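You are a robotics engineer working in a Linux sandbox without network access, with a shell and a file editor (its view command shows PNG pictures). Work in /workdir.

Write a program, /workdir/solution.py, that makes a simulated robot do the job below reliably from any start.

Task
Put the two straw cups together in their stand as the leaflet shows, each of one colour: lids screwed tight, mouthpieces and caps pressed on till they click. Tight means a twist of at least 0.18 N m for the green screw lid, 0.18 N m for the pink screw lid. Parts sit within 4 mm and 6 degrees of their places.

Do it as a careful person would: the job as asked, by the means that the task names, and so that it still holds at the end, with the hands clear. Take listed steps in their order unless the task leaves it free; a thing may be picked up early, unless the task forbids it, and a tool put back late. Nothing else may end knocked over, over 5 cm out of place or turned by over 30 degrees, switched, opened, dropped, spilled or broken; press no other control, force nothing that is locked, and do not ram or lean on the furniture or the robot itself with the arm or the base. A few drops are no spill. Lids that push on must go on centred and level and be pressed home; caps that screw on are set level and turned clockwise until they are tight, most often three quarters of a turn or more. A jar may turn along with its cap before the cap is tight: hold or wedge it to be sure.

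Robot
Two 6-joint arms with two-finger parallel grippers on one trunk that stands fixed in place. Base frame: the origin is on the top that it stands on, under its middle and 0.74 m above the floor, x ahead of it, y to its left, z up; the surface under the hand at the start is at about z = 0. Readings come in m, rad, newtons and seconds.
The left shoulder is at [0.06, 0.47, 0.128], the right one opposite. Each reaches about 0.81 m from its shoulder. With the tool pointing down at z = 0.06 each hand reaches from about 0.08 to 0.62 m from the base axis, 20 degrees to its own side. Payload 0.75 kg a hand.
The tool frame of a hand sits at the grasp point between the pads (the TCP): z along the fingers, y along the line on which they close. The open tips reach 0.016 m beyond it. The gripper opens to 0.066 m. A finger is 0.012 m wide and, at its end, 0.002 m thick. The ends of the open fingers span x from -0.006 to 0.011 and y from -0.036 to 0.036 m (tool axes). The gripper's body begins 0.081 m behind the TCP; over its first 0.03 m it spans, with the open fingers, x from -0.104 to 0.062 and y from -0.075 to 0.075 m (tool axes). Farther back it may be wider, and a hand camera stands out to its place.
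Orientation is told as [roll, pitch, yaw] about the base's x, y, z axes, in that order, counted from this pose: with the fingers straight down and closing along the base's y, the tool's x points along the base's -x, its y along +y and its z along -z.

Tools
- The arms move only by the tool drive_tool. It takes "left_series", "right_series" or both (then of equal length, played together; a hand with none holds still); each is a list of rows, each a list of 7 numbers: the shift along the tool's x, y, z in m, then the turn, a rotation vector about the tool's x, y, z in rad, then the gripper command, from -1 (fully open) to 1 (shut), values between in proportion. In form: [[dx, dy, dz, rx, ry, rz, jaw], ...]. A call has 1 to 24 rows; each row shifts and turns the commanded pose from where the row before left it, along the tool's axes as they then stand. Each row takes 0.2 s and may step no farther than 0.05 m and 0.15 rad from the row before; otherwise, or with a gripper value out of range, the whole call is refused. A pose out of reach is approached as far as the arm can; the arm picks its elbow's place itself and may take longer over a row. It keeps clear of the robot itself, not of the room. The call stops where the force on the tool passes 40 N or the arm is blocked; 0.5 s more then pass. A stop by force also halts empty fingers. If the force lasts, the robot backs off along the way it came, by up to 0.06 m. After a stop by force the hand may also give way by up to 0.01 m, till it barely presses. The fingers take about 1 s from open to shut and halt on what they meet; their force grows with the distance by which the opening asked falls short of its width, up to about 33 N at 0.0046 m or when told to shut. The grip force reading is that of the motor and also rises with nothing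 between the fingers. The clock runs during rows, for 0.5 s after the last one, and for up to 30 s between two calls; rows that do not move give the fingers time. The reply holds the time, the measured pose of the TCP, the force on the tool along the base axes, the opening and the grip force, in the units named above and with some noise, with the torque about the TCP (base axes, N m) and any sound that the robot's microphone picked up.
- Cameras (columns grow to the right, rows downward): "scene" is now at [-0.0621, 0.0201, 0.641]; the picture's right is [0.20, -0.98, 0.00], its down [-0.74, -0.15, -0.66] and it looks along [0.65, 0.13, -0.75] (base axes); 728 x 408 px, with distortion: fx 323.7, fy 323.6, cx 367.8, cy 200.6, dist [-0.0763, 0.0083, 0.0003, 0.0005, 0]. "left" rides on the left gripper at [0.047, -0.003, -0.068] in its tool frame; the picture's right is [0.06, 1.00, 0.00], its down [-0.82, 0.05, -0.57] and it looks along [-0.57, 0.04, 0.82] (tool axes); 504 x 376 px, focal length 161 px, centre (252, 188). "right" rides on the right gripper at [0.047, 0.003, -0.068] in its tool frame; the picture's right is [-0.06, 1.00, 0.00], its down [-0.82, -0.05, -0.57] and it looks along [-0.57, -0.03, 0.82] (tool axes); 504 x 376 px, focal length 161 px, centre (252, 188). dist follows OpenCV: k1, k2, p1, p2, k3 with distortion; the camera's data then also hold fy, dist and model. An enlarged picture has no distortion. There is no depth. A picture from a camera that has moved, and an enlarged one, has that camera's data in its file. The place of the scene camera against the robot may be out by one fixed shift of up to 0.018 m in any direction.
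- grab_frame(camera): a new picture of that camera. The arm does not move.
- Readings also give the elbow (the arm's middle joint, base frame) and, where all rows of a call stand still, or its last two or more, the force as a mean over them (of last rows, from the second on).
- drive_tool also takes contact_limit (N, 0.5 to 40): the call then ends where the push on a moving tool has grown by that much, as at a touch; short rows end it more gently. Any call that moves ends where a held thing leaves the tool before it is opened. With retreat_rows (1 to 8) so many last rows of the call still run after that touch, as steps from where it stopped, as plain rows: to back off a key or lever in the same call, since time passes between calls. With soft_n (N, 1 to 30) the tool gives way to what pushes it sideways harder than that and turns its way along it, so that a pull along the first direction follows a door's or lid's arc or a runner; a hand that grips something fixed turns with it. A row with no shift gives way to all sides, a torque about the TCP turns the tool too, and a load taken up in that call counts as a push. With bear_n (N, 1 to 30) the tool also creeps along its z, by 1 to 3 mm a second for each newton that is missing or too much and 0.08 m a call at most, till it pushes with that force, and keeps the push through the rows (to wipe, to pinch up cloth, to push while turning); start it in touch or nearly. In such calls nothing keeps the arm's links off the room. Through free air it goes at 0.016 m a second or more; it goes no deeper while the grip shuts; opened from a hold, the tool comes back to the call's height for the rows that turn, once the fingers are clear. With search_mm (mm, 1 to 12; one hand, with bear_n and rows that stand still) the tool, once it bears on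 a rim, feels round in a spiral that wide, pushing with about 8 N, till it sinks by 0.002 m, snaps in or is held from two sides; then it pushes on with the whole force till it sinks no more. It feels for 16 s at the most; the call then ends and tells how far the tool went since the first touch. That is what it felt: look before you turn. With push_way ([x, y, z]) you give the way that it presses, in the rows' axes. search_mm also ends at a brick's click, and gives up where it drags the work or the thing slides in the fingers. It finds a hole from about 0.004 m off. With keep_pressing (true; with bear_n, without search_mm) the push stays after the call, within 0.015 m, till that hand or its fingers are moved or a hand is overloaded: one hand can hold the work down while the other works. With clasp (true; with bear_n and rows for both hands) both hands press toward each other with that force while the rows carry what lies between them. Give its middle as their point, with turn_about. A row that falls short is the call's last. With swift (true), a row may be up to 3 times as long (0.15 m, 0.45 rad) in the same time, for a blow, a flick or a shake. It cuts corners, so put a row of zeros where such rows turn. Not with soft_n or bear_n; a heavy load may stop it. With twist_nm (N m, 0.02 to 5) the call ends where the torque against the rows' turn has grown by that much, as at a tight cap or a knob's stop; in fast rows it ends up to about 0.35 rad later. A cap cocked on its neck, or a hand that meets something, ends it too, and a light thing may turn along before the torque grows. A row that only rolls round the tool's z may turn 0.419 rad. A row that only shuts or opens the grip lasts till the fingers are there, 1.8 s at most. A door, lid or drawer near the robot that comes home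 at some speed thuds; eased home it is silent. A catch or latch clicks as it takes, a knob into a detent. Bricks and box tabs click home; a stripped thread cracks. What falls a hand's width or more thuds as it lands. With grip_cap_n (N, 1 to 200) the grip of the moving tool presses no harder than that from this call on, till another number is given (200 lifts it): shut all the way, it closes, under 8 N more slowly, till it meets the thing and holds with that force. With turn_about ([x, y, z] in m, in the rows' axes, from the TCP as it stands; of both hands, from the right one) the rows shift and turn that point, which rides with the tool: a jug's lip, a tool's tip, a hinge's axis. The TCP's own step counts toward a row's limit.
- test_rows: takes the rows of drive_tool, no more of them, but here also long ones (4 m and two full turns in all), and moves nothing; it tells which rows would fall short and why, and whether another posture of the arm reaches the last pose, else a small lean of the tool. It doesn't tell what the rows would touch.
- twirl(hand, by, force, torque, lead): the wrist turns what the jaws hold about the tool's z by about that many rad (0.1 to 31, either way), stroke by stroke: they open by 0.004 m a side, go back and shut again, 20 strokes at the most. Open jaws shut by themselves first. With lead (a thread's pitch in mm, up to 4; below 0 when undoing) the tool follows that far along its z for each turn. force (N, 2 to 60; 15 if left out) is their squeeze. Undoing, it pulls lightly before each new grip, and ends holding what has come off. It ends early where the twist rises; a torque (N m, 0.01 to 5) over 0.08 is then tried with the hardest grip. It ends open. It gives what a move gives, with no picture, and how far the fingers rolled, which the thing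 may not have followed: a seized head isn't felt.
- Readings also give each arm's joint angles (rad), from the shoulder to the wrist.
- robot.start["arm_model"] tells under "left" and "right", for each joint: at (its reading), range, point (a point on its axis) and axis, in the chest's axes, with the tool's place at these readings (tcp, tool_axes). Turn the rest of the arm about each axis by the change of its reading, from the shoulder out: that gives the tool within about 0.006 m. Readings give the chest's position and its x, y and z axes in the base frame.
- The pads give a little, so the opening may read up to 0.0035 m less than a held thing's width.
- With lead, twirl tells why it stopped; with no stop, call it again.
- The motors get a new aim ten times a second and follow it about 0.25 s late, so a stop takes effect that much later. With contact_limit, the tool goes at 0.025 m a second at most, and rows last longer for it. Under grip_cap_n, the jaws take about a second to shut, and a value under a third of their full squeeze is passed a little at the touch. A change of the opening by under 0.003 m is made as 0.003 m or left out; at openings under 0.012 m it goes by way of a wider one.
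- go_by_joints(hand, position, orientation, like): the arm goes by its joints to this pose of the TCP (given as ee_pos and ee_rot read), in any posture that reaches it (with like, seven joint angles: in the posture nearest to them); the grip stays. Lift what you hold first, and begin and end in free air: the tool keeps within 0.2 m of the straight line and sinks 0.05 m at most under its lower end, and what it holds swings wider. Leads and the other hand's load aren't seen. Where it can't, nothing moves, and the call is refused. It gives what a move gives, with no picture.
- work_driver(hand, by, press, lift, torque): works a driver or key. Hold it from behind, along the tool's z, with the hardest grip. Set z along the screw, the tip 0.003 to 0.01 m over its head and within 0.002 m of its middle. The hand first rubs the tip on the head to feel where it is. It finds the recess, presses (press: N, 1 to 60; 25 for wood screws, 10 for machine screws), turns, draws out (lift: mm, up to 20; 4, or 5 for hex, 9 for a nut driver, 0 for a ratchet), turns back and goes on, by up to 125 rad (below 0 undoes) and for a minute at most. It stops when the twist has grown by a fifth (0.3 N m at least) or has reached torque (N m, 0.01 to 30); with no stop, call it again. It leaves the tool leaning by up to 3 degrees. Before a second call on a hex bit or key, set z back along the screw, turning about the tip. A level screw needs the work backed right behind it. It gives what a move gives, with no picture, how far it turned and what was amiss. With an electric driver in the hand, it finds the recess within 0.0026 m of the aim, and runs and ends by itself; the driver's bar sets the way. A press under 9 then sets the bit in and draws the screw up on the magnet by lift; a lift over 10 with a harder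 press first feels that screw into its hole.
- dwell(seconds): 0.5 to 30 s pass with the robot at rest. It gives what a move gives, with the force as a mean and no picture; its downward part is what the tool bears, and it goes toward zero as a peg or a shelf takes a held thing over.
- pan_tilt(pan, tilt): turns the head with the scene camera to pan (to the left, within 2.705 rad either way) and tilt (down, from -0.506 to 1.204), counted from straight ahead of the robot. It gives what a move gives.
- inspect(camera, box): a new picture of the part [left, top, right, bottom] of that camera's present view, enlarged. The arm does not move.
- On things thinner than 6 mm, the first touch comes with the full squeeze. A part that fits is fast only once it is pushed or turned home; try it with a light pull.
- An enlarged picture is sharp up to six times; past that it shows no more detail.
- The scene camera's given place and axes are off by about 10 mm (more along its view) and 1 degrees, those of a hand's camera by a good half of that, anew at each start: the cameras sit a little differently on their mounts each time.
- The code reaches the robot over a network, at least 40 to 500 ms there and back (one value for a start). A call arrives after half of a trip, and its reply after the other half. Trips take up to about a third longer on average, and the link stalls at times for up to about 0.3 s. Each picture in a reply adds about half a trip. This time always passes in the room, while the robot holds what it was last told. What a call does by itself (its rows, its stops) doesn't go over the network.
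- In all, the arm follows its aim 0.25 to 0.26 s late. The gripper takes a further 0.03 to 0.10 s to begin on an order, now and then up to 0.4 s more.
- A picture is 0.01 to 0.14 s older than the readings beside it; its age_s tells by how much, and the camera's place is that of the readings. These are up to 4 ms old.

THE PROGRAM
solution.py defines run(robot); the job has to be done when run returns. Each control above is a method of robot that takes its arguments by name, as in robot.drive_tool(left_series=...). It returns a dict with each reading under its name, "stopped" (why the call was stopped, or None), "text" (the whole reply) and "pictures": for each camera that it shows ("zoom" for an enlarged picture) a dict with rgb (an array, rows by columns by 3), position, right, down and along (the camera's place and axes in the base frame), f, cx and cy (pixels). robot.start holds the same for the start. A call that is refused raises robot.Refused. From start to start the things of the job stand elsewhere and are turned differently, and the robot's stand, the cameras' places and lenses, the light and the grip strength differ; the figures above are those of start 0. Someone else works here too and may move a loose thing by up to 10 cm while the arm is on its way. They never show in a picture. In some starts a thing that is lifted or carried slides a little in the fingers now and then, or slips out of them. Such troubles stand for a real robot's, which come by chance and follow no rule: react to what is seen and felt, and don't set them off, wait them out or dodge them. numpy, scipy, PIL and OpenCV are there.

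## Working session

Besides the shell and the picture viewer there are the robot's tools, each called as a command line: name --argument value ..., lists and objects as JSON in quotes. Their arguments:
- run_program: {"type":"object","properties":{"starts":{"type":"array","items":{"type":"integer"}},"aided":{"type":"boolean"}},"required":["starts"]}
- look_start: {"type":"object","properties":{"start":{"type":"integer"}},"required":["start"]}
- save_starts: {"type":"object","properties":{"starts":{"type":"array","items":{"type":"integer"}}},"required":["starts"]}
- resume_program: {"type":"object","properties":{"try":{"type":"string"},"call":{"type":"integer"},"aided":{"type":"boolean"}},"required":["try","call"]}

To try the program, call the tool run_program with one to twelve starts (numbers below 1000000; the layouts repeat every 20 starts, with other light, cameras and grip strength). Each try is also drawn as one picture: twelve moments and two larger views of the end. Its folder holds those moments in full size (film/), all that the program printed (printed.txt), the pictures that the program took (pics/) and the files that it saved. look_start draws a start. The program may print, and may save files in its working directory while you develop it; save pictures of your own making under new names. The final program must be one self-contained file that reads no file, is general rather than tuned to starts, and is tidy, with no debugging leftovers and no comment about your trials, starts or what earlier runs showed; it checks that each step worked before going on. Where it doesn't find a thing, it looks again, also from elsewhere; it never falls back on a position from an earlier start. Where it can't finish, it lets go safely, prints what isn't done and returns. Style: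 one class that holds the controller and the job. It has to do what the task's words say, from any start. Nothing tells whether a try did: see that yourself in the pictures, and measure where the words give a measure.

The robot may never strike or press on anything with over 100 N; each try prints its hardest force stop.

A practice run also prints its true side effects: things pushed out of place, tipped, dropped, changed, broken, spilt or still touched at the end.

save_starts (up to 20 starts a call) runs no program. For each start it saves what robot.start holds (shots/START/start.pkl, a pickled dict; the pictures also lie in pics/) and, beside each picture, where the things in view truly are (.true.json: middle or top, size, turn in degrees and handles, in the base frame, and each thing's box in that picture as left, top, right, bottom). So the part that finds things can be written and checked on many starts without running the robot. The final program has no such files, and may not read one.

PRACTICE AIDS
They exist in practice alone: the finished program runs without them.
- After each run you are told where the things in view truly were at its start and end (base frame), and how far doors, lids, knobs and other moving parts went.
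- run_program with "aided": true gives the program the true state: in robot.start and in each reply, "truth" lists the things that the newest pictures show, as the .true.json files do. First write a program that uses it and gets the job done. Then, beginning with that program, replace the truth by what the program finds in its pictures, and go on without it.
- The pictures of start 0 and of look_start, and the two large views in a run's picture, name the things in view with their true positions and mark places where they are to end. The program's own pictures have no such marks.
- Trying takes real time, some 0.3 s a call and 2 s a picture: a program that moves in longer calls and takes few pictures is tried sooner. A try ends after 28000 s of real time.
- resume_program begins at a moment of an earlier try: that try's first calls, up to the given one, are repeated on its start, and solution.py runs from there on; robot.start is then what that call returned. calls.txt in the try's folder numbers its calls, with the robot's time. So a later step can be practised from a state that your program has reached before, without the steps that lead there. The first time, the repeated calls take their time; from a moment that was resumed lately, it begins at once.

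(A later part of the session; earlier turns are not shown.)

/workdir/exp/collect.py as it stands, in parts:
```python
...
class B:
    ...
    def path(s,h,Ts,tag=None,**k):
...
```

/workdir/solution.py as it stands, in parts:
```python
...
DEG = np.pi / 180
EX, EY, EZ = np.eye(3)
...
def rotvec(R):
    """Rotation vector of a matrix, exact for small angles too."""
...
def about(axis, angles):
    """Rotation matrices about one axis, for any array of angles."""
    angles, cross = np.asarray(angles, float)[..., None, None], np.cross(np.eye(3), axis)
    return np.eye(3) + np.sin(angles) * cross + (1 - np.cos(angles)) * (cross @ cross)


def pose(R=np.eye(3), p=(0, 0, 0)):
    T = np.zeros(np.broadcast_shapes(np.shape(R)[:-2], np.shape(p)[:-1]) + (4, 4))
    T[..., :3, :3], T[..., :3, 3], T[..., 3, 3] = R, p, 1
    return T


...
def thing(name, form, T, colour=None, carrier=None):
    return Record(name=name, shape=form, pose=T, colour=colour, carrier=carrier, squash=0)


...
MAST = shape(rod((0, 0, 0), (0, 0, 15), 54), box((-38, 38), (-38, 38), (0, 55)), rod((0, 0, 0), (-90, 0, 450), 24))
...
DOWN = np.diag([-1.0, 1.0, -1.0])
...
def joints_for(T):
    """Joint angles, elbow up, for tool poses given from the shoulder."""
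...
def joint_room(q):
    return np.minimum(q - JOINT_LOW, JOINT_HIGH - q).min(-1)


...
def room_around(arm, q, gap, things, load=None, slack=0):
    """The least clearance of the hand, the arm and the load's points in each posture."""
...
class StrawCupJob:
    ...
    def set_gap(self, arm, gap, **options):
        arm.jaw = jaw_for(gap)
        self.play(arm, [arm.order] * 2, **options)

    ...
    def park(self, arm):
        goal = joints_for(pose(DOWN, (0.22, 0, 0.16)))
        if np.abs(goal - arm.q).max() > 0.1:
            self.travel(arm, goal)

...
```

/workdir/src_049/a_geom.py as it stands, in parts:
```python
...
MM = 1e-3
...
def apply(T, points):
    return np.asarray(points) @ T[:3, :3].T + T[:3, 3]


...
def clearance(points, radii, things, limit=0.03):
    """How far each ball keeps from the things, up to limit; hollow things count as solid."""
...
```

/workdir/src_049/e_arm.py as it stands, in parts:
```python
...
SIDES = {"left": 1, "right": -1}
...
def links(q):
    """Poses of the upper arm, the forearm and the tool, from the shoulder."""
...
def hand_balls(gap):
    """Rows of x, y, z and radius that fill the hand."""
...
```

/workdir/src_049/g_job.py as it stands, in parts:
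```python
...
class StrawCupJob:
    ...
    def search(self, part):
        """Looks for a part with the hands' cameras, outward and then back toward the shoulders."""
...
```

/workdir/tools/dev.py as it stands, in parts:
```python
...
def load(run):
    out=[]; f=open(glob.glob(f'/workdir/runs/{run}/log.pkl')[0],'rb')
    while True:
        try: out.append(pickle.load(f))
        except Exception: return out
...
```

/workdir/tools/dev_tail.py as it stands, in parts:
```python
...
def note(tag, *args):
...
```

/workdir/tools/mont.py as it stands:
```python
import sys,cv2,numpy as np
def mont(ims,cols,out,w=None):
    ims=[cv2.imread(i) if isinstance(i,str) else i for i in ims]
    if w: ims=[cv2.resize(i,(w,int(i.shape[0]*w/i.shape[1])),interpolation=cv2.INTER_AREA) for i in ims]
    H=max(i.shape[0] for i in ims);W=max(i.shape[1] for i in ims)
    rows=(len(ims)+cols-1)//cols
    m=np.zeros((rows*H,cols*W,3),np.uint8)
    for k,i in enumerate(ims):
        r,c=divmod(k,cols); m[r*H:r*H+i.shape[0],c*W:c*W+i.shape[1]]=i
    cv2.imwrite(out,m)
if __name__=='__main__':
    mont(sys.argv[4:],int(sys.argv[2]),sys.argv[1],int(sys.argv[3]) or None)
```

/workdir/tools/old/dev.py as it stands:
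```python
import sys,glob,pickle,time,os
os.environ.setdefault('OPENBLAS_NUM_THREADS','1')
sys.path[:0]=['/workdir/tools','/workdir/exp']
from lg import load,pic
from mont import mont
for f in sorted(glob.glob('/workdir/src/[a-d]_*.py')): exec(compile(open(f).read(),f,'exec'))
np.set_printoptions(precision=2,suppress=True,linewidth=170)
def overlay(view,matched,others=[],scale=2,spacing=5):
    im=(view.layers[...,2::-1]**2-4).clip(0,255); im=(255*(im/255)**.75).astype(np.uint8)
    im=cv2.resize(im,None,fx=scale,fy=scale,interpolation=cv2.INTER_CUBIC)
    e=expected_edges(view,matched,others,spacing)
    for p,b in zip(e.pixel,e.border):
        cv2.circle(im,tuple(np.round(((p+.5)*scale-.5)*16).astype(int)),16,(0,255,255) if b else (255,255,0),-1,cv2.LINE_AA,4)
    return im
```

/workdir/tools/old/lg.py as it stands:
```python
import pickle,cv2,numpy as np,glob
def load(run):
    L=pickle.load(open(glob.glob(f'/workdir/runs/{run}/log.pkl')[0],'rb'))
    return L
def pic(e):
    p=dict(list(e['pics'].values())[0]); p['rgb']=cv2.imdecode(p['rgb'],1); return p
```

```bash
cd /workdir && cat src/e_arm.py src/f_plan.py
```

```text
# ---------------------------------------------------------------------------- the arms

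SIDES = {"left": 1, "right": -1}
UPPER_ARM, FOREARM, HAND, ELBOW_OFFSET = 0.30587, 0.3, 0.1997, 0.196
JOINT_LOW = np.array([-2.6, -1.55, 0.47, -2.75, 0.3, -2.85])
JOINT_HIGH = np.array([2.6, 1.12, 2.88, 2.75, 2.08, 2.85])
DEAD_BAND = np.array([2.2, 8.0, 3.8, 2.0, 2.0, 2.0]) * 1e-3
JOINT_STIFFNESS = np.array([43, 265, 227, 10, 37, 10])
DOWN = np.diag([-1.0, 1.0, -1.0])
WIDEST, TIP, PAD = 0.066, 0.0163, np.array([0.0033, 0, 0.01])

FINGER = np.array([(-2.5, -0.5, 17), (9.5, -0.5, 17), (-2.5, 3, 17), (9.5, 3, 17), (-14, -0.5, -55),
                   (-28, 28, -55), (25, -0.5, -43), (25, 27, -40), (34, -0.5, -55), (34, 28, -55)])
FINGERS = [shape(block(FINGER[:8] * (1, side, 1)), block(FINGER[4:] * (1, side, 1)),
                 box((-24, 30), (0, 30 * side), (-75, -55))) for side in (1, -1)]
PALM_BOXES = [((-20, 20), (-75, 75), (-100, -68)), ((-40, 22), (-35, 35), (-160, -82)),
              ((22, 62), (-10, 10), (-95, -68)), ((-112, -40), (-24, 24), (-145, -95))]
PALM = shape(*(box(*spans) for spans in PALM_BOXES), box((-22, 22), (-32, 32), (-220, -160)))
FOREARM_SHAPE = shape(rod((0, 0, -30), (0, 0, 200), 30), rod((0, 0, 200), (0, 0, 320), 40))
UPPER_ARM_SHAPE = shape(box((-75, 25), (-45, 45), (0, 330)))
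ARM_FOOT = shape(rod((0, 0, 0), (0, 0, 14), 110), rod((0, 0, 0), (0, 0, 85), 78), rod((0, 0, 0), (0, 0, 165), 62),
                 box((-240, 0), (-55, 55), (0, 80)))
# The robot keeps its hands and wrists out of this space round each foot.
FOOT_GUARD = shape(rod((0, 0, 0), (0, 0, 90), 116), rod((0, 0, 0), (0, 0, 170), 97))


def links(q):
    """Poses of the upper arm, the forearm and the tool, from the shoulder."""
    waist = about(EZ, q[..., 0])
    upper = waist @ about(EY, q[..., 1] + ELBOW_OFFSET)
    fore = waist @ about(EY, q[..., 1] + q[..., 2]) @ about(EZ, q[..., 3])
    tool = fore @ about(EY, q[..., 4]) @ about(EZ, q[..., 5])
    elbow = upper[..., 2] * UPPER_ARM
    return pose(upper), pose(fore, elbow), pose(tool, elbow + fore[..., 2] * FOREARM + tool[..., 2] * HAND)


def joints_for(T):
    """Joint angles, elbow up, for tool poses given from the shoulder."""
    wrist = T[..., :3, 3] - T[..., :3, 2] * HAND
    cosine = (norm(wrist) ** 2 - UPPER_ARM ** 2 - FOREARM ** 2) / (2 * UPPER_ARM * FOREARM)
    bend = np.arccos(np.clip(cosine, -1, 1))
    waist = np.arctan2(wrist[..., 1], wrist[..., 0])
    lean = (np.arctan2(norm(wrist[..., :2]), wrist[..., 2])
            - np.arctan2(FOREARM * np.sin(bend), UPPER_ARM + FOREARM * np.cos(bend)))
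    M = (about(EZ, waist) @ about(EY, lean + bend)).swapaxes(-1, -2) @ T[..., :3, :3]
    return np.stack([waist, lean - ELBOW_OFFSET, bend + ELBOW_OFFSET, np.arctan2(M[..., 1, 2], M[..., 0, 2]),
                     np.arccos(np.clip(M[..., 2, 2], -1, 1)), np.arctan2(M[..., 2, 1], -M[..., 2, 0])], -1)


def lead_for_push(q):
    """How far each soft joint has to be ordered beyond its place to press down with one newton."""
    return (links(q)[2][2, 3] - links(q + 1e-4 * np.eye(6))[2][:, 2, 3]) / 1e-4 / JOINT_STIFFNESS


def joint_room(q):
    return np.minimum(q - JOINT_LOW, JOINT_HIGH - q).min(-1)


def jaw_for(gap):
    return max(1 - 2 * gap / WIDEST, -1.0)


def finger_things(arm):
    return [thing("finger", form, arm.pose @ pose(p=EY * side * arm.gap / 2), None, arm)
            for form, side in zip(FINGERS, (1, -1))]


def arm_things(arm):
    upper, fore, _ = links(arm.q)
    return finger_things(arm) + [thing("palm", PALM, arm.pose, None, arm),
                                 thing("forearm", FOREARM_SHAPE, arm.base @ fore),
                                 thing("upper arm", UPPER_ARM_SHAPE, arm.base @ upper)]


def hand_balls(gap):
    """Rows of x, y, z and radius that fill the hand."""
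    balls = []
    for back in (1.3, 4, 7.5, 12, 18, 26, 36, 48, 62):
        radius = 1.1 + 0.21 * back
        low, high = -2 - 0.36 * back + 0.8 * radius, 8.7 + 0.3 * back - 0.8 * radius
        balls += [(x, side * (gap / MM / 2 + radius), TIP / MM - back, radius)
                  for x in np.linspace(low, high, 3) for side in (1, -1)]
    for spans in PALM_BOXES:
        xs, ys, zs = (np.linspace(a + 8, b - 8, 2 + (b - a - 16) // 28) for a, b in spans)
        balls += [(x, y, z, 13) for x in xs for y in ys for z in zs]
    return np.array(balls) * MM


def room_around(arm, q, gap, things, load=None, slack=0):
    """The least clearance of the hand, the arm and the load's points in each posture."""
    upper, fore, tool = (arm.base @ T for T in links(q))
    balls = hand_balls(gap)
    balls[:, 3] += slack * np.maximum(-balls[:, 2], 0)
    if load is not None:
        balls = np.vstack([balls, np.c_[load, np.zeros(len(load))]])
    bone, elbow = np.linspace(0.03, FOREARM, 10)[:, None] * EZ, np.array([(-0.05, 0, 0.29), (0, 0, 0.31)])
    points = np.concatenate([apply_each(tool, balls[:, :3]), apply_each(fore, bone), apply_each(upper, elbow)], 1)
    room = clearance(points, np.r_[balls[:, 3], np.full(12, 0.042)], things).min(1, initial=1)
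    lens = apply_each(inverse(fore) @ tool, balls[(balls[:, 0] < -0.09) & (balls[:, 3] > 0), :3])
    lens[..., 2] = np.maximum(lens[..., 2] - FOREARM, 0)
    return np.minimum(room, norm(lens).min(1) - 0.045)


MODEL_SPREAD = np.r_[np.array([10, 10, 5]) * MM, np.array([0.5, 0.5, 0.01]) * DEG, [5 * MM] * 3, [0.6 * DEG] * 3,
                     np.array([0.8, 0.5, 0.5, 2.5, 2.5, 2.5]) * DEG]


def use_model(arm, model):
    """Sets where the shoulder and the camera truly sit and how the joints' readings err."""
    arm.model, arm.offsets = model, model[12:]
    arm.base = arm.stand = nudged(pose(p=arm.shoulder), model[:3], model[3:6])
    arm.mount = nudged(arm.told_mount, model[6:9], model[9:12])


def calibrate(arm, sightings):
    """Fits the arm's model to (joint readings, true camera pose, weights) sightings."""
    def misses(model):
        use_model(arm, model)
        cameras = arm.base @ links(readings + arm.offsets)[2] @ arm.mount
        return np.array([weights @ difference(seen, T) for (_, seen, weights), T in zip(sightings, cameras)])

    readings, model, trust = np.array([q for q, _, _ in sightings]), arm.model, 1
    for _ in range(4):
        miss = misses(model)
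        rates = np.array([((miss - misses(model + step)) * trust).ravel() / 1e-3
                          for step in np.diag(MODEL_SPREAD) * 1e-3])
        model = model + MODEL_SPREAD * np.linalg.solve(rates @ rates.T + np.eye(len(model)),
                                                       rates @ (miss * trust).ravel() - model / MODEL_SPREAD)
        trust = 1 / np.hypot(1, norm(misses(model)) / 4)[:, None]
    return norm(misses(model))


# ---------------------------------------------------------------------------- planning

def through(*postures):
    """Close joint waypoints from one posture to the next."""
    return np.vstack([np.linspace(a, b, 2 + int(norm((b - a) * (1, 1, 0.8, 0.4, 0.4, 0.25)) / 0.025))
                      for a, b in zip(postures, postures[1:])])


def swing_of_load(arm, postures):
    """The points that the held part would sweep if it swung down between the pads in these postures."""
    points, middle = (apply(arm.hold, p) - PAD for p in (arm.load.shape.skin[::3], arm.load.shape.centre))
    downs = -links(postures)[2][:, 2, :3]
    angles = np.r_[0, np.arctan2(np.cross(middle, downs)[:, 1], downs[:, ::2] @ middle[::2])].clip(-1, 1)
    return np.vstack(apply_each(pose(about(EY, np.linspace(angles.min(), angles.max(), 5)), PAD), points))


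def free_path(arm, goal, things, random):
    """A short way to the goal's joint angles that keeps well clear of the things, or None."""
    gap, ends = max(arm.gap, WIDEST * (1 - arm.jaw) / 2), np.array([arm.q, goal])

    def keeping(wanted, slope, load):
        """A test whether a path has the wanted room, which it may gain at this slope from either end."""
        def test(path):
            tips = links(path)[2][:, :3, 3]
            allowed = np.minimum((at_ends - 2 * MM + slope * norm(tips[:, None] - tips[[0, -1]])).min(1), wanted)
            return all(np.all(room_around(arm, path[::k], gap, things, load) >= allowed[::k]) for k in (5, 1))

        at_ends = room_around(arm, ends, gap, things, load)
        return test

    def raised(q, height):
        T = links(q)[2]
        options = joints_for(pose(T[:3, :3], T[:3, 3] * np.linspace(1, (0.6, 0.6, 1), 9) + EZ * height))
        return options[np.argmax(np.minimum(joint_room(options), 0))]

    heights = 0, 0.03, 0.065, 0.1, 0.17
    routes = [(), *product([raised(arm.q, z) for z in heights], [raised(goal, z) for z in heights])]
    middle = (arm.q + goal) / 2 * (1, 0, 0, 1, 1, 1) + (0, -0.3, 1.6, 0, 0, 0)
    for via in middle + random.normal(size=(24, 6)) * (0.4, 0.3, 0.3, 0.5, 0.3, 0.5):
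        routes.append((raised(arm.q, random.uniform(0, 0.12)), via, raised(goal, random.uniform(0, 0.12))))
    paths = sorted((through(arm.q, *route, goal) for route in routes
                    if all(joint_room(q) > -0.05 for q in route)), key=len)
    held = apply(arm.hold, arm.load.shape.skin) if arm.load else None
    demands = [[keeping(wanted, slope, held)] for wanted, slope in ((0.028, 0.15), (0.01, 0.15), (0.01, 0.05))]
    if arm.load:
        demands.insert(0, demands[0] + [keeping(0.01, 0.4, swing_of_load(arm, ends))])
    return next((path for tests in demands for path in paths if all(test(path) for test in tests)), None)


def viewing_postures(arm, target, things, random, count=9):
    """Postures with widely differing wrists from which the hand's camera sees the target."""
    x, y, z, heading, tilt, spin = random.uniform((-0.2, -0.05, 0.17, -np.pi, 0, -np.pi),
                                                  (0.08, 0.3, 0.26, np.pi, 1.1, np.pi), (3000, 6)).T
    tools = pose(about(EZ, heading) @ about(EY, tilt) @ about(EZ, spin) @ DOWN, target + np.c_[x, y * arm.sign, z])
    cameras, q = tools @ arm.mount, joints_for(inverse(arm.base) @ tools)
    facing = np.sum(unit(target - cameras[:, :3, 3]) * (tools[:, :3, :3] @ (-0.8, 0, 0.6)), 1)
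    q = q[(joint_room(q) > 0.2) & (facing > 0.8) & (np.abs(q[:, 3]) < 1.8)]
    q = q[room_around(arm, q, WIDEST, things + [thing("parts", TABLE, pose(p=EZ * 0.11))]) > 0.029]
    chosen = [q[norm(q - arm.q).argmin()]]
    while len(chosen) < count:
        chosen.append(q[norm((q[:, None] - chosen) * (2, 1, 1, 1, 1.5, 0.6)).min(1).argmax()])
    tour = [chosen.pop(0)]
    while chosen:
        tour.append(chosen.pop(norm(chosen - tour[-1]).argmin()))
    return tour


# Where a part may be held, in mm: x, z, width and the depth of the tips beyond that point;
# then a cost and the angles in degrees by which the line of closing is turned from y, about x and about z.
GRIP_SITES = {
    CUP: [(0, 86, 52, 8, 0, 0, 0), (0, 85, 52, 5, 0.3, 0, 0), (0, 58, 58.6, 10, 1.5, 0, 0),
          (0, 20, 55, 12, 1.5, 0, 0)],
    RING: [(50, 1, 7, 10, 0, 0, 0), (56.3, -17, 7, 7, 1, 0, 0), *((56.2, -14, 7, 5, 2, 0, a) for a in (-60, 60, 90)),
           *((41.5, 3, 7, bite, cost, roll, 0) for bite, cost in ((7, 0.4), (4.5, 0.8))
             for roll in range(-75, 76, 15))],
    STRAW: [(0, 103, 10, 11, 0, 0, 0), (0, 104, 10, 6, 0.4, 0, 0), (0, 62, 7, 7, 1.2, 0, 0), (0, 40, 7, 5, 1.6, 0, 0)],
    LID: [(0, 23, 37.8, 3, 0, 0, 0), (0, 24.5, 37.8, 3, 0.6, 0, 0), (0, 12, 59.6, 6, 0.8, 0, 0),
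          (0, 13.4, 26.8, -9, 2, 90, 0)],
    MOUTHPIECE: [(0, 11, 17, 5.5, 0, 0, 0), (0, 11, 17, 3.5, 0.3, 0, 0), (0, 19, 38, 4.5, 1.2, 90, 0)],
    CAP: [(0, 30, 44.4, 11, 0, 0, 0), (0, 34, 44.4, 6, 0.4, 0, 0), (0, 15, 44.2, 7, 1, 0, 0),
          (0, 27.5, 55, -2, 2, 90, 0)],
}
# Manners of taking it: how much wider the fingers open in mm, by how many degrees they may stand
# askew, so that a lying part swings into line as they close, and a cost.
MANNERS = [(13, 0, 0), (7, 0, 1.2), (19, 24, 1), (19, -24, 1)]
BACK_OFF, MARGIN = 0.05, 2.5 * MM


@cache
def grips_for(kind):
    """Poses of the tool on a part at which only the pads touch it; held tells the pose once they have closed."""
    def touch(tools, *gaps):
        balls = np.vstack([hand_balls(gap) for gap in gaps])
        return clearance(apply_each(tools, balls[:, :3]), balls[:, 3], [part]).min(1) < 0.3 * MM

    part, grips = thing(kind, SHAPES[kind], pose()), []
    for x, z, width, bite, cost, roll, yaw in GRIP_SITES[kind]:
        pitches, flips = [0] if roll == 90 else range(-170, 181, 10), [0, 180] if x or roll else [0]
        pitch, flip = np.reshape(np.meshgrid(pitches, flips), (2, -1)) * DEG
        site, pads = pose(p=(x * MM, 0, z * MM)), pose(p=(-PAD[0], 0, bite * MM - TIP))
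        turns = pose(rot(np.array([roll, 0, yaw]) * DEG) @ about(EY, pitch) @ DOWN @ about(EZ, flip))
        turns = turns[~touch(site @ turns @ pads, (width + 2.5) * MM)]
        holds = [Record(tool=T, gap=min((width + 10) * MM, WIDEST), skew=0) for T in site @ turns @ pads]
        for spare, skew, extra in MANNERS if kind in (STRAW, MOUTHPIECE, CAP) and not roll else MANNERS[:2]:
            tools, gap = site @ pose(about(EX, skew * DEG)) @ turns @ pads, min((width + spare) * MM, WIDEST)
            grips += [Record(tool=T, gap=gap, skew=skew, held=held, width=width * MM, cost=cost + extra)
                      for T, held, blocked in zip(tools, holds, touch(tools, gap)) if not blocked]
    return grips


def approaches(arm, kind, T, grips, things, rise, eye=None, slack=0, margin=MARGIN):
    """For each grip, the cost and the best tool pose for taking a part from pose T or leaving it there.

    The part is also raised by rise, the hand keeps out of the sight of eye if it can, and there is
    room for it to swing about the pads by the angle slack.
    """
    count = 2 if kind == RING else 72 if len(grips) == 1 else 36
    level = swing(EZ, T[:3, 2]) @ about(EZ, np.arctan2(T[1, 2], T[0, 2]))
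    spun = pose((T[:3, :3] if kind == RING else level) @ about(EZ, np.arange(count) * 2 * np.pi / count), T[:3, 3])
    tools = spun @ np.array([grip.tool for grip in grips])[:, None]
    q = joints_for(inverse(arm.stand) @ np.stack([tools, tools @ pose(p=-EZ * BACK_OFF), pose(p=EZ * rise) @ tools]))
    room, (gaps, skews) = joint_room(q).min(0) - slack, np.array([(grip.gap, grip.skew) for grip in grips]).T
    possible = (room > 0) & (np.abs(q - q[0]).max((0, -1)) < 0.8) & (tools[..., 2, 2] < 0.3 - slack)
    possible &= (skews == 0)[:, None] | (np.abs(spun[:, 2, 0]) > 0.85)
    space = np.zeros(room.shape)
    for gap in np.unique(gaps):
        chosen = possible & (gaps == gap)[:, None]
        space[chosen] = 1
        for stage in q:
            space[chosen] = np.minimum(space[chosen], room_around(arm, stage[chosen], gap, things, slack=slack))
            chosen &= space > margin
    cost = (0.4 * np.arccos(np.clip(-tools[..., 2, 2], -1, 1)) ** 2 + 1.5 * np.clip(1 - room / 0.3, 0, 1) ** 2
            + 2 * np.clip(1 - space / 0.008, 0, 1) ** 2 + 0.02 * norm(q[0, ..., 3::2]) ** 2)
    if eye is not None:
        palm = (tools @ (-0.02, 0, -0.11, 1))[..., :3] - T[:3, 3]
        cost += np.clip(1.2 - norm(np.cross(palm, unit(eye - T[:3, 3]))) / 0.08, 0, 0.7)
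    cost[~possible | (space <= margin)] = np.inf
    return cost.min(1), tools[np.arange(len(grips)), cost.argmin(1)]
```

View /workdir/pics/x1.png

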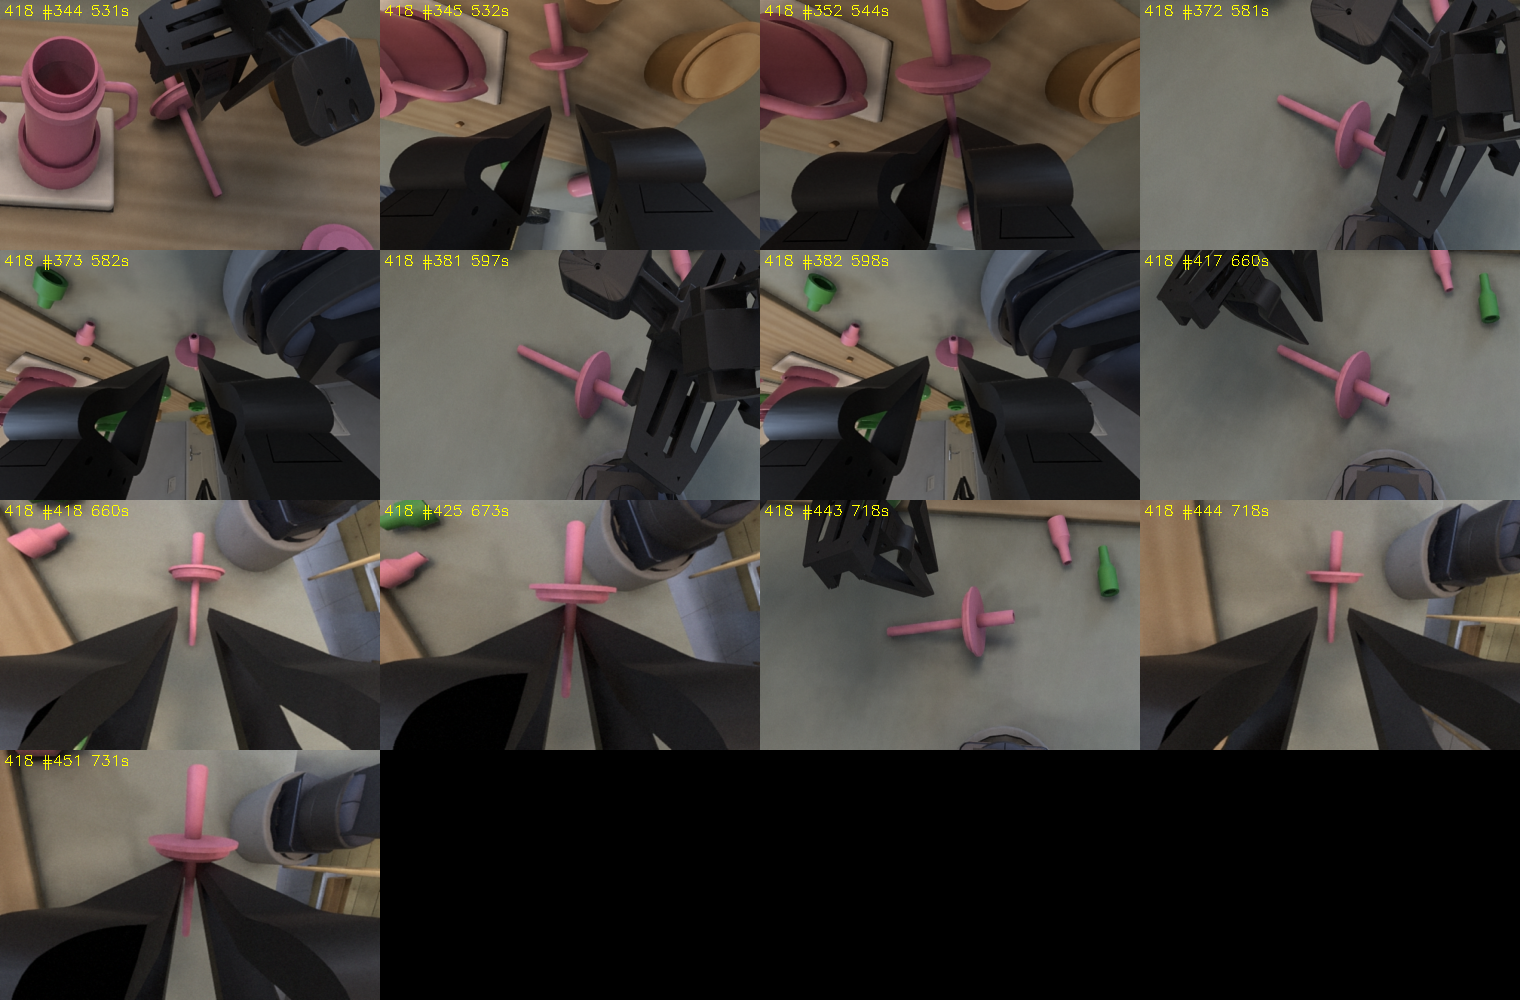

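```bash
cd /workdir/tools; PYTHONPATH=. python3 - <<'E'
from dev import *
L=load('049_start318')
for i in range(384,393):
    n,k,r=L[i]
    if n=='drive_tool':
        print(i,r['stopped'],r['right_ee_pos'],r['right_ee_rot'],r['right_contact_force'],[l for l in r['text'].split('\n') if not l.startswith(('left_','right_','time','chest','head'))])
E
```

```text
Traceback (most recent call last):
  File "<stdin>", line 1, in <module>
  File "/workdir/tools/dev.py", line 4, in <module>
    from mont import mont
  File "/workdir/tools/mont.py", line 1, in <module>
    import sys,cv2,numpy as np
ModuleNotFoundError: No module named 'cv2'
```

```bash
cd /workdir/tools; python3 - <<'E'
from dev import *
L=load('049_start318')
for i in range(384,393):
    n,k,r=L[i]
    if n=='drive_tool':
        print(i,r['stopped'],r['right_ee_pos'],r['right_ee_rot'],r['right_contact_force'],[l for l in r['text'].split('\n') if not l.startswith(('left_','right_','time','chest','head'))])
E
cd ..; grep -l "something is in the way" runs/*/notes.txt | while read f; do echo $f; grep -B4 "something is in the way" $f | grep -E "slid|TROUBLE" | sed 's/  */ /g' | cut -c1-100; done
```

```text
384 None [0.0852, -0.0039, 0.0849] [0.002, -0.457, 1.279] [0.4, 0.5, 2.5] ["right joints allow a turn about the tool's z of: [2.618, -0.873]"]
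387 None [0.0886, 0.004, 0.0616] [-0.007, -0.45, 1.284] [-0.5, -5.0, 0.6] ["right hand out of reach, approached as far as the arm can: row 5 (row 5: the arm would meet the robot's body; short by 0.005 m and 0.0 rad)", "right joints allow a turn about the tool's z of: [0.0, 0.0]"]
388 None [0.0901, 0.0041, 0.0618] [-0.014, -0.454, 1.286] [0.7, -2.5, 2.7] ["right hand out of reach, approached as far as the arm can: row 3 (row 3: the arm would meet the robot's body; short by 0.006 m and 0.0 rad)", "right joints allow a turn about the tool's z of: [0.0, 0.0]"]
389 None [0.0894, 0.0017, 0.0624] [-0.017, -0.447, 1.286] [0.4, 6.6, -2.5] ["right joints allow a turn about the tool's z of: [2.618, -0.873]"]
390 None [0.089, -0.0056, 0.0686] [-0.021, -0.431, 1.285] [-0.2, 2.9, -4.3] ["right joints allow a turn about the tool's z of: [2.618, -0.873]"]
391 None [0.0891, -0.0055, 0.0699] [-0.024, -0.435, 1.29] [0.6, 3.2, -2.7] ["right joints allow a turn about the tool's z of: [2.618, -0.873]"]
392 None [0.079, -0.0252, 0.1214] [-0.023, -0.438, 1.293] [-1.1, 1.4, -4.1] ["right joints allow a turn about the tool's z of: [2.618, -3.491]"]
runs/028_start3/notes.txt
[573 o132] slid [ 1.33 -2.1 8.87 -0.65 -1.01 -0.03]
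[573 o132] TROUBLE something is in the way to the green mouthpiece
runs/028_start4/notes.txt
[801 o195] slid [-0.54 1.81 0.8 0.2 0.22 -0. ]
[802 o195] slid [-9.57 3.77 -7.86 0.25 0.17 -0.11]
[802 o195] TROUBLE something is in the way to the pink dust cap
[814 o198] slid [-10.44 1.28 -10.15 0.16 0.26 -0.16]
[814 o198] TROUBLE something is in the way to the pink dust cap
[826 o201] slid [-4.3 -1.2 -3.79 0.05 0.2 -0.18]
[827 o201] slid [-14.24 0.23 -14.55 0.08 0.08 -0.03]
[827 o201] TROUBLE something is in the way to the pink dust cap
[839 o204] slid [-14.24 0. -11.63 -0.23 0.42 -0.31]
[839 o204] TROUBLE something is in the way to the pink dust cap
[852 o207] slid [-4.89 0.45 -4.32 -0.03 0.14 0.17]
[853 o207] slid [-13.17 1.95 -16.43 -0.25 0.02 0.31]
[853 o207] TROUBLE something is in the way to the pink dust cap
[867 o210] slid [ -9.24 2.02 -11.44 -0.2 0.26 -0.21]
[867 o210] TROUBLE something is in the way to the pink dust cap
[881 o213] slid [ -7.09 4.77 -18.63 -0.37 0.34 -0.98]
[881 o213] TROUBLE something is in the way to the pink dust cap
[892 o216] slid [ -5.84 3.1 -13.35 -0.35 0.38 -0.71]
[892 o216] TROUBLE something is in the way to the pink dust cap
[903 o219] slid [-3.4 3.63 -5.61 -0.02 0.11 -0.47]
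[904 o219] slid [-13.58 3.85 -15.22 -0.32 -0.15 -0.12]
[904 o219] TROUBLE something is in the way to the pink dust cap
[918 o222] slid [ -9.86 2.1 -11.32 -0.26 0.39 -0.38]
[918 o222] TROUBLE something is in the way to the pink dust cap
[932 o225] slid [-2.25 -0.16 -2.58 -0.21 0.09 0.12]
[933 o225] slid [-10.3 2.12 -14.59 -0.25 -0.06 0.18]
[933 o225] TROUBLE something is in the way to the pink dust cap
[946 o228] slid [-10.54 1.94 -11.61 -0.18 0.23 0.07]
[946 o228] TROUBLE something is in the way to the pink dust cap
runs/030_start17/notes.txt
[169 o32] slid [-0.58 1.98 0.24 0.68 0.12 -0.01]
[170 o32] slid [ 4.79 -6.15 -6.59 0.88 0.12 -0.09]
[170 o32] TROUBLE something is in the way to the green handle ring
[184 o35] slid [-0.17 -0.97 -1.55 0.22 0.27 -0.01]
[185 o35] slid [ 3.93 -7.82 -7.47 0.27 0.29 -0.14]
[185 o35] TROUBLE something is in the way to the green handle ring
runs/031_start108/notes.txt
[131 o22] slid [ 2.05 -0.9 -1.73 -0.12 -0.33 -0.03]
[132 o22] slid [ 12.84 0.53 -10.87 0.06 -0.25 -0.1 ]
[132 o22] TROUBLE something is in the way to the pink cup
[146 o25] slid [ 3.45 1.09 -1.57 -0.12 0.02 -0.03]
[147 o25] slid [ 14.16 2.03 -10.41 -0.1 0.08 -0.15]
[147 o25] TROUBLE something is in the way to the pink cup
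[160 o28] slid [ 3.21 0.44 -2.13 -0.14 -0.01 0.25]
[161 o28] slid [10.68 1.43 -8.78 -0.12 -0.02 0.18]
[161 o28] TROUBLE something is in the way to the pink cup
[174 o31] slid [ 2.48 0.24 -2.27 0.07 0.02 0.07]
[175 o31] slid [ 9.69 0.42 -8.55 0.07 -0.1 0.06]
[175 o31] TROUBLE something is in the way to the pink cup
runs/046_start307/notes.txt
[350 o16] slid [ 1.49 -2.48 1.35 0.78 -0.17 -0.11]
[351 o16] slid [ 9.68 -8. -10.44 -0.36 0.47 -1.77]
[351 o16] TROUBLE something is in the way to the pink cup
runs/049_start318/notes.txt
[387 o88] slid [ 0.12 6.73 -4.51 1.14 0.22 -0.05]
[388 o88] slid [ 0.5 12.57 -18.34 1. 0.65 0.02]
[388 o88] TROUBLE something is in the way to the pink valve straw
```

```bash
cd /workdir; cd tools; cat > t40.py <<'E'
from dev import *
import re
out=[]
for d in sorted(glob.glob('/workdir/runs/0[34][0-9]_*')):
    if not os.path.exists(d+'/log.pkl') or int(os.path.basename(d)[:3])<36: continue
    f=open(d+'/log.pkl','rb');i=-1
    while True:
        try: n,k,r=pickle.load(f)
        except Exception: break
        i+=1
        for l in r.get('text','').split('\n'):
            if 'out of reach' in l:
                s=l.split()[0]
                print(os.path.basename(d),i,s,r[s+'_ee_pos'],r[s+'_ee_rot'],l.split('(',1)[1][:110])
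E
timeout 550 python3 t40.py > /tmp/t40.txt; wc -l /tmp/t40.txt; sed -E 's/.*row [0-9]+: //; s/; short.*//' /tmp/t40.txt | sort | uniq -c; head -40 /tmp/t40.txt | cut -c1-200; ls ../exp; grep -l test_rows ../exp/*
```

```text
3 /tmp/t40.txt
      3 the arm would meet the robot's body
049_start318 387 right [0.0886, 0.004, 0.0616] [-0.007, -0.45, 1.284] row 5: the arm would meet the robot's body; short by 0.005 m and 0.0 rad)
049_start318 388 right [0.0901, 0.0041, 0.0618] [-0.014, -0.454, 1.286] row 3: the arm would meet the robot's body; short by 0.006 m and 0.0 rad)
049_start318 404 right [0.0933, 0.0202, 0.0435] [0.011, -0.3, 1.283] row 1: the arm would meet the robot's body; short by 0.003 m and 0.0 rad)
base.py
collect.py
e1.py
e10.py
e11.py
e2.py
e3.py
e4.py
e5.py
e6.py
e7.py
e8.py
e9.py
../exp/e4.py
```

```bash
cd /workdir; cat exp/e4.py; cat build.py; grep -ln "guard\|e4" tools/*.py
```

```text
def _experiment(job):
    arm=job.arms[0]
    def ask(tools,jaw):
        tools=np.array(tools)
        rows=[[*map(float,np.r_[s[:3,3],rotvec(s),jaw])] for s in inverse(np.array([arm.order,*tools[:-1]]))@tools]
        r=job.robot.test_rows(left_series=rows); return {k:v for k,v in r.items() if k!='pictures'}
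    job.play(arm,[nudged(arm.order,(0,0,.001))])
    first=True
    for gap in (.066,.0):
      job.set_gap(arm,gap); job.robot.dwell(seconds=1)
      for roll in (0,90):
        for z in (.02,.05):
          for az in (-120,-90,-67,-45,-22,0):
            W=pose(about(EZ,az*DEG))
            r=ask([W@pose(DOWN@about(EZ,roll*DEG),(x,0,z-.128)) for x in (.3,.09)],arm.jaw)
            if first: note(r); first=False
            note(gap*1000,roll,z*1000,az,r['text'].replace('\n',' ')[:260])
#!/usr/bin/env python3
"""build.py [final] [resume=RUN:CALL] [exp=FILE]"""
import sys,glob,re
a=dict(x.split('=') if '=' in x else (x,1) for x in sys.argv[1:])
s=''.join(open(f).read() for f in sorted(glob.glob('/workdir/src/[a-z]_*.py')))
if 'final' in a:
    s=re.sub(r'(?m)^ *(note|checkpoint)\(.*\n','',s)
else:
    r=a.get('resume'); p=r and '/workdir/runs/%s/state%s.pkl'%tuple(r.split(':'))
    s='import os\nos.environ["OPENBLAS_NUM_THREADS"]="1"\n'+s+open('/workdir/tools/dev_tail.py').read()+f'\n_RESUME={p!r}\n'+(open(a['exp']).read() if 'exp' in a else '')
compile(s,'solution.py','exec'); open(a.get('out','/workdir/solution.py'),'w').write(s); print(s.count('\n'),'lines')
tools/dev_tail.py
tools/t13.py
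tools/t16.py
```

```bash
cd /workdir; cat > exp/e12.py <<'E'
def _experiment(job):
    rnd=np.random.default_rng(1); out=[]
    for arm in job.arms: job.park(arm)
    for arm in job.arms:
      for gap in (.066,.02):
        job.set_gap(arm,gap); job.robot.dwell(seconds=1); n=0
        while n<70:
            R=about(EZ,rnd.uniform(-np.pi,np.pi))@about(EY,rnd.uniform(0,1.2))@about(EZ,rnd.uniform(-np.pi,np.pi))@DOWN
            az=rnd.uniform(-70,100)*DEG*arm.sign; z=rnd.choice([.02,.04,.07,.12,.2])
            u=np.array([np.cos(az),np.sin(az),0])
            T=np.array([pose(R,u*r+EZ*z-arm.shoulder) for r in np.linspace(.25,.03,23)])
            q=joints_for(T)
            room=room_around(arm,q,gap,[thing("mast",MAST,pose())])
            k=np.argmax(room<-0.005) if (room<-0.005).any() else 22
            if room[0]<0.029 or joint_room(q[:k+1]).min()<0.05 or room_around(arm,q[:1],gap,[job.table])[0]<0: continue
            tools=T[:k+1]
            rows=[[*map(float,np.r_[s[:3,3],rotvec(s),arm.jaw])] for s in inverse(np.array([arm.order,*tools[:-1]]))@tools]
            try: r=job.robot.test_rows(**{arm.side+"_series":rows})
            except job.robot.Refused as e: note("refused",e); n+=1; continue
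            out.append((arm.side,gap,tools,r['text'])); n+=1
            note(arm.side,gap*1000,z*1000,az/DEG,k,r['text'].replace('\n',' ')[:260])
    _pickle.dump(out,open('guard.pkl','wb'))
E
./build.py exp=exp/e12.py
```

```text
2141 lines
```

run_program --starts '[18]' --aided true

```text
start 18: the program ran to its end; ended at 53 s after 290 calls; force stops 0; side effects: none; picture: runs/052_start18/film.png
truly, at the start (base frame, m): green cup middle [0.278, 0.218, 0.055], turned -102.0 degrees; green handle ring middle [0.509, 0.381, 0.024], turned -72.0 degrees; green valve straw middle [0.51, 0.231, 0.021], turned -90.0 degrees; pink cup middle [0.092, -0.042, 0.046], turned -89.0 degrees; pink handle ring middle [0.438, -0.235, 0.039], turned -90.0 degrees; pink valve straw middle [0.382, -0.128, 0.027], turned 123.0 degrees; green screw lid middle [0.233, 0.325, 0.023], turned 154.0 degrees; green mouthpiece middle [0.182, -0.084, 0.008], turned 99.0 degrees; green dust cap middle [0.24, 0.131, 0.031], turned -76.0 degrees; pink screw lid middle [0.275, -0.24, 0.023], turned -90.0 degrees; pink mouthpiece middle [0.205, -0.044, 0.008], turned -69.0 degrees; pink dust cap middle [0.175, -0.246, 0.022], turned 141.0 degrees; white cup stand middle [0.36, 0.05, 0.024], turned -90.0 degrees; straw cup board middle [0.36, 0.05, 0.044], turned -90.0 degrees; straw cup leaflet middle [0.639, 0.068, 0.133], turned -91.0 degrees; yellow t-shirt middle [0.336, 0.668, 0.032], its own corners (two of the hem, then the upper outer ends) [[0.34, 0.589, 0.001], [0.332, 0.661, 0.001], [0.434, 0.717, 0.001], [0.259, 0.613, 0.001]], the middle of its top edge [0.359, 0.752, 0.005], 21% lying open
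truly, at the end (base frame, m): green cup middle [0.278, 0.218, 0.055], turned -102.0 degrees; green handle ring middle [0.509, 0.381, 0.024], turned -72.0 degrees; green valve straw middle [0.51, 0.231, 0.021], turned -90.0 degrees; pink cup middle [0.092, -0.042, 0.046], turned -89.0 degrees; pink handle ring middle [0.438, -0.235, 0.039], turned -90.0 degrees; pink valve straw middle [0.382, -0.128, 0.027], turned 123.0 degrees; green screw lid middle [0.233, 0.325, 0.023], turned 154.0 degrees; green mouthpiece middle [0.182, -0.084, 0.008], turned 99.0 degrees; green dust cap middle [0.24, 0.131, 0.031], turned -76.0 degrees; pink screw lid middle [0.275, -0.24, 0.023], turned -90.0 degrees; pink mouthpiece middle [0.205, -0.044, 0.008], turned -69.0 degrees; pink dust cap middle [0.175, -0.246, 0.022], turned 141.0 degrees; yellow t-shirt middle [0.336, 0.668, 0.032], its own corners (two of the hem, then the upper outer ends) [[0.34, 0.589, 0.001], [0.332, 0.661, 0.001], [0.434, 0.717, 0.001], [0.259, 0.613, 0.001]], the middle of its top edge [0.359, 0.752, 0.005], 21% lying open
```

```bash
cd /workdir; head -20 runs/052_start18/notes.txt | sed 's/  */ /g' | cut -c1-300; wc -l runs/052_start18/notes.txt
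```

```text
[5 o0] left 66.00 40.00 91.27 18 left hand would fall short: row 19 (row 19: the arm would meet the robot's body; short by 0.013 m and 0.0 rad; no clear posture reaches the last pose from here; it does with the tool turned by [0.105, 0.419, -0.297] rad about the base axes)
[6 o0] left 66.00 70.00 -13.95 8 left hand would fall short: row 8, 9 (row 8: the arm would meet the robot's body; short by 0.004 m and 0.0 rad; another posture of the arm reaches the last pose)
[7 o0] left 66.00 70.00 22.01 8 left hand would fall short: row 8, 9 (row 8: the arm would meet the robot's body; short by 0.007 m and 0.0 rad; no clear posture reaches the last pose from here; it does with the tool turned by [0.052, 0.262, 0.035] rad about the base axes)
[8 o0] left 66.00 200.00 66.40 22 every row is in reach
[9 o0] left 66.00 200.00 76.42 20 every row is in reach
[10 o0] left 66.00 200.00 39.77 22 left hand would fall short: row 1, 2, 3, 4, 5, 6, 7, 8, 9, 10, 11, 12, 13, 14, 15, 16, 17, 18, 19, 20, 21, 22, 23 (row 1: joint 6 at its end (1 is at the shoulder); short by 0.095 m and 0.838 rad; another posture of the arm reaches the last pose)
[11 o0] left 66.00 120.00 42.26 16 every row is in reach
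[12 o0] left 66.00 40.00 71.32 9 left hand would fall short: row 1, 2, 3, 4, 5, 6, 7, 8, 9, 10 (row 1: joint 6 at its end (1 is at the shoulder); short by 0.174 m and 1.274 rad; no clear posture reaches the last pose from here; it does with the tool turned by [-0.227, -0.07, -0.105] rad about
[13 o0] left 66.00 40.00 -5.33 19 left hand would fall short: row 20 (row 20: the arm would meet the robot's body; short by 0.012 m and 0.0 rad; no clear posture reaches the last pose from here)
[14 o0] left 66.00 120.00 -36.63 20 left hand would fall short: row 1, 2, 3, 4, 5, 6, 7, 8, 9, 10, 11, 12, 13, 14, 15, 16, 17, 18, 19, 20, 21 (row 1: joint 6 at its end (1 is at the shoulder); short by 0.114 m and 0.401 rad; no clear posture reaches the last pose from here; it does with the tool
[15 o0] left 66.00 70.00 29.71 21 left hand would fall short: row 19, 20, 21, 22 (row 19: the arm would meet the robot's body; short by 0.004 m and 0.0 rad; no clear posture reaches the last pose from here)
[16 o0] left 66.00 200.00 -7.49 22 every row is in reach
[17 o0] left 66.00 120.00 60.69 22 left hand would fall short: row 23 (row 23: the arm would meet the robot's body; short by 0.009 m and 0.0 rad; no clear posture reaches the last pose from here)
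[18 o0] left 66.00 40.00 58.91 16 left hand would fall short: row 17 (row 17: the arm would meet the robot's body; short by 0.01 m and 0.0 rad; no clear posture reaches the last pose from here)
[19 o0] left 66.00 70.00 -21.47 13 left hand would fall short: row 13, 14 (row 13: the arm would meet the robot's body; short by 0.004 m and 0.0 rad; another posture of the arm reaches the last pose)
[20 o0] left 66.00 200.00 -8.34 22 every row is in reach
[21 o0] left 66.00 120.00 11.10 15 left hand would fall short: row 1, 2, 3, 4, 5, 6, 7, 8, 9, 10, 11, 12, 13, 14, 15, 16 (row 1: joint 6 at its end (1 is at the shoulder); short by 0.138 m and 0.768 rad; another posture of the arm reaches the last pose)
[22 o0] left 66.00 120.00 -4.08 18 left hand would fall short: row 19 (row 19: the arm would meet the robot's body; short by 0.009 m and 0.0 rad; no clear posture reaches the last pose from here; it does with the tool turned by [0.087, 0.244, 0.07] rad about the base axes)
[23 o0] left 66.00 120.00 32.31 22 left hand would fall short: row 23 (row 23: the arm would meet the robot's body; short by 0.01 m and 0.0 rad; no clear posture reaches the last pose from here)
[24 o0] left 66.00 200.00 33.97 22 every row is in reach
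281 runs/052_start18/notes.txt
```

```bash
cd /workdir/tools; cat > t41.py <<'E'
from dev import *
import re
D=pickle.load(open('/workdir/runs/052_start18/guard.pkl','rb'))
S=[]  # (arm,q,gap,blocked)
for side,gap,tools,text in D:
    arm=Record(base=pose(p=(0.0598,0.47*SIDES[side],0.128)))
    m=re.search(r'\(row (\d+): ([^;]*); short by ([\d.]+)',text)
    q=joints_for(tools)
    if not m: S.append((arm,q[-1],gap,0,0)); continue
    if 'body' not in m[2] or int(m[1])<2: continue
    k=int(m[1])-1
    S.append((arm,q[k],gap,1,float(m[3]))); S.append((arm,q[k-1],gap,0,0))
def ev(name,form):
    th=[thing('m',form,pose())]
    r=np.array([room_around(a,q[None],g,th)[0] for a,q,g,b,s in S])/MM; B=np.array([s[3] for s in S])>0
    print(name,'blocked n',B.sum(),np.percentile(r[B],[10,50,75,90,97,100]).round(1),'missed(>2.5)',(r[B]>2.5).sum(),'| free',np.percentile(r[~B],[0,10,25,50,90]).round(1))
    return r,B
if __name__=='__main__':
    r,B=ev('now',MAST)
    for i in np.argsort(-r*B)[:30]:
        a,q,g,b,s=S[i]; T=a.base@links(q)[2]; balls=hand_balls(g); P=apply(T,balls[:,:3]); c=clearance(P,balls[:,3],[thing('m',MAST,pose())],.1); j=c.argmin()
        print('%.1f'%r[i],'gap',g,'short',s,'hand clr %.1f'%(c[j]/MM),'ball',(balls[j]/MM).round(),'at',(P[j]/MM).round(),'r',round(np.hypot(*P[j,:2])/MM))
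E
python3 t41.py
```

```text
now blocked n 141 [-10.9  -3.6   1.6   5.7   9.6  17. ] missed(>2.5) 28 | free [-13.7  -9.2  -5.    1.6  12.3]
17.0 gap 0.066 short 0.008 hand clr 17.0 ball [ 8. 34. 15.  1.] at [ -0.  33. 138.] r 33
12.1 gap 0.066 short 0.01 hand clr 12.1 ball [ -1. -34.  15.   1.] at [23.  2. 76.] r 23
10.4 gap 0.02 short 0.01 hand clr 10.4 ball [ 12.  67. -76.  13.] at [29. 14. 86.] r 32
10.1 gap 0.066 short 0.004 hand clr 10.1 ball [ 8. 34. 15.  1.] at [ -3. -34.  72.] r 34
9.7 gap 0.066 short 0.009 hand clr 9.7 ball [-5. 38. -2.  5.] at [  9. -53.  55.] r 53
9.4 gap 0.066 short 0.005 hand clr 9.4 ball [ -1. -34.  15.   1.] at [ 36. -13.  66.] r 38
9.0 gap 0.02 short 0.01 hand clr 9.0 ball [ 12. -67. -76.  13.] at [19. 29. 84.] r 35
8.9 gap 0.066 short 0.004 hand clr 8.9 ball [ -1. -34.  15.   1.] at [30. 13. 65.] r 33
8.5 gap 0.066 short 0.004 hand clr 8.5 ball [  8. -34.  15.   1.] at [  2. -48.  52.] r 48
7.2 gap 0.066 short 0.004 hand clr 7.2 ball [ 11. -40. -10.   7.] at [52. -1. 57.] r 52
7.1 gap 0.02 short 0.004 hand clr 7.1 ball [ 12. -67. -76.  13.] at [42. 16. 75.] r 45
6.6 gap 0.02 short 0.01 hand clr 6.6 ball [ 12.  67. -76.  13.] at [26. -5. 91.] r 27
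6.4 gap 0.02 short 0.006 hand clr 6.4 ball [ -1. -11.  15.   1.] at [20. 26. 63.] r 33
6.2 gap 0.066 short 0.005 hand clr 6.2 ball [-12. -67. -76.  13.] at [43.  4. 74.] r 43
5.7 gap 0.066 short 0.004 hand clr 5.7 ball [ 14. -44. -32.  11.] at [17. 49. 68.] r 52
4.8 gap 0.02 short 0.006 hand clr 4.8 ball [-5. 15. -2.  5.] at [ 48. -19.  49.] r 51
4.8 gap 0.02 short 0.008 hand clr 4.8 ball [ 54.  -2. -76.  13.] at [24.  4. 94.] r 24
4.6 gap 0.02 short 0.004 hand clr 4.6 ball [ 16.  24. -46.  14.] at [ 21. -54.  65.] r 58
4.6 gap 0.066 short 0.007 hand clr 4.6 ball [-104.  -16. -103.   13.] at [ 34. -47.  70.] r 58
4.5 gap 0.066 short 0.005 hand clr 4.5 ball [-10. -44. -32.  11.] at [47. 30. 68.] r 56
3.9 gap 0.066 short 0.005 hand clr 3.9 ball [ 8. 34. 15.  1.] at [43. 11. 50.] r 45
3.7 gap 0.02 short 0.005 hand clr 3.7 ball [ -6.  17. -10.   7.] at [  4. -20. 123.] r 20
3.7 gap 0.066 short 0.013 hand clr 3.7 ball [  9. -37.   4.   4.] at [ 6. 45. 58.] r 45
3.3 gap 0.066 short 0.01 hand clr 3.3 ball [ 13.  42. -20.   9.] at [  7. -48.  62.] r 48
3.1 gap 0.02 short 0.013 hand clr 8.2 ball [-12.  67. -92.  13.] at [ 25. -14.  94.] r 29
2.8 gap 0.066 short 0.011 hand clr 4.3 ball [ 12.  67. -76.  13.] at [ 18. -11. 115.] r 21
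2.7 gap 0.02 short 0.006 hand clr 2.7 ball [-1. 11. 15.  1.] at [ 14. -32.  59.] r 35
2.7 gap 0.02 short 0.005 hand clr 2.7 ball [ 11. -17. -10.   7.] at [ 47. -30.  52.] r 56
2.4 gap 0.066 short 0.005 hand clr 2.4 ball [ 8. 34. 15.  1.] at [42. -2. 49.] r 42
2.2 gap 0.066 short 0.01 hand clr 2.2 ball [ 11. -40. -10.   7.] at [ 16. -46.  57.] r 49
```

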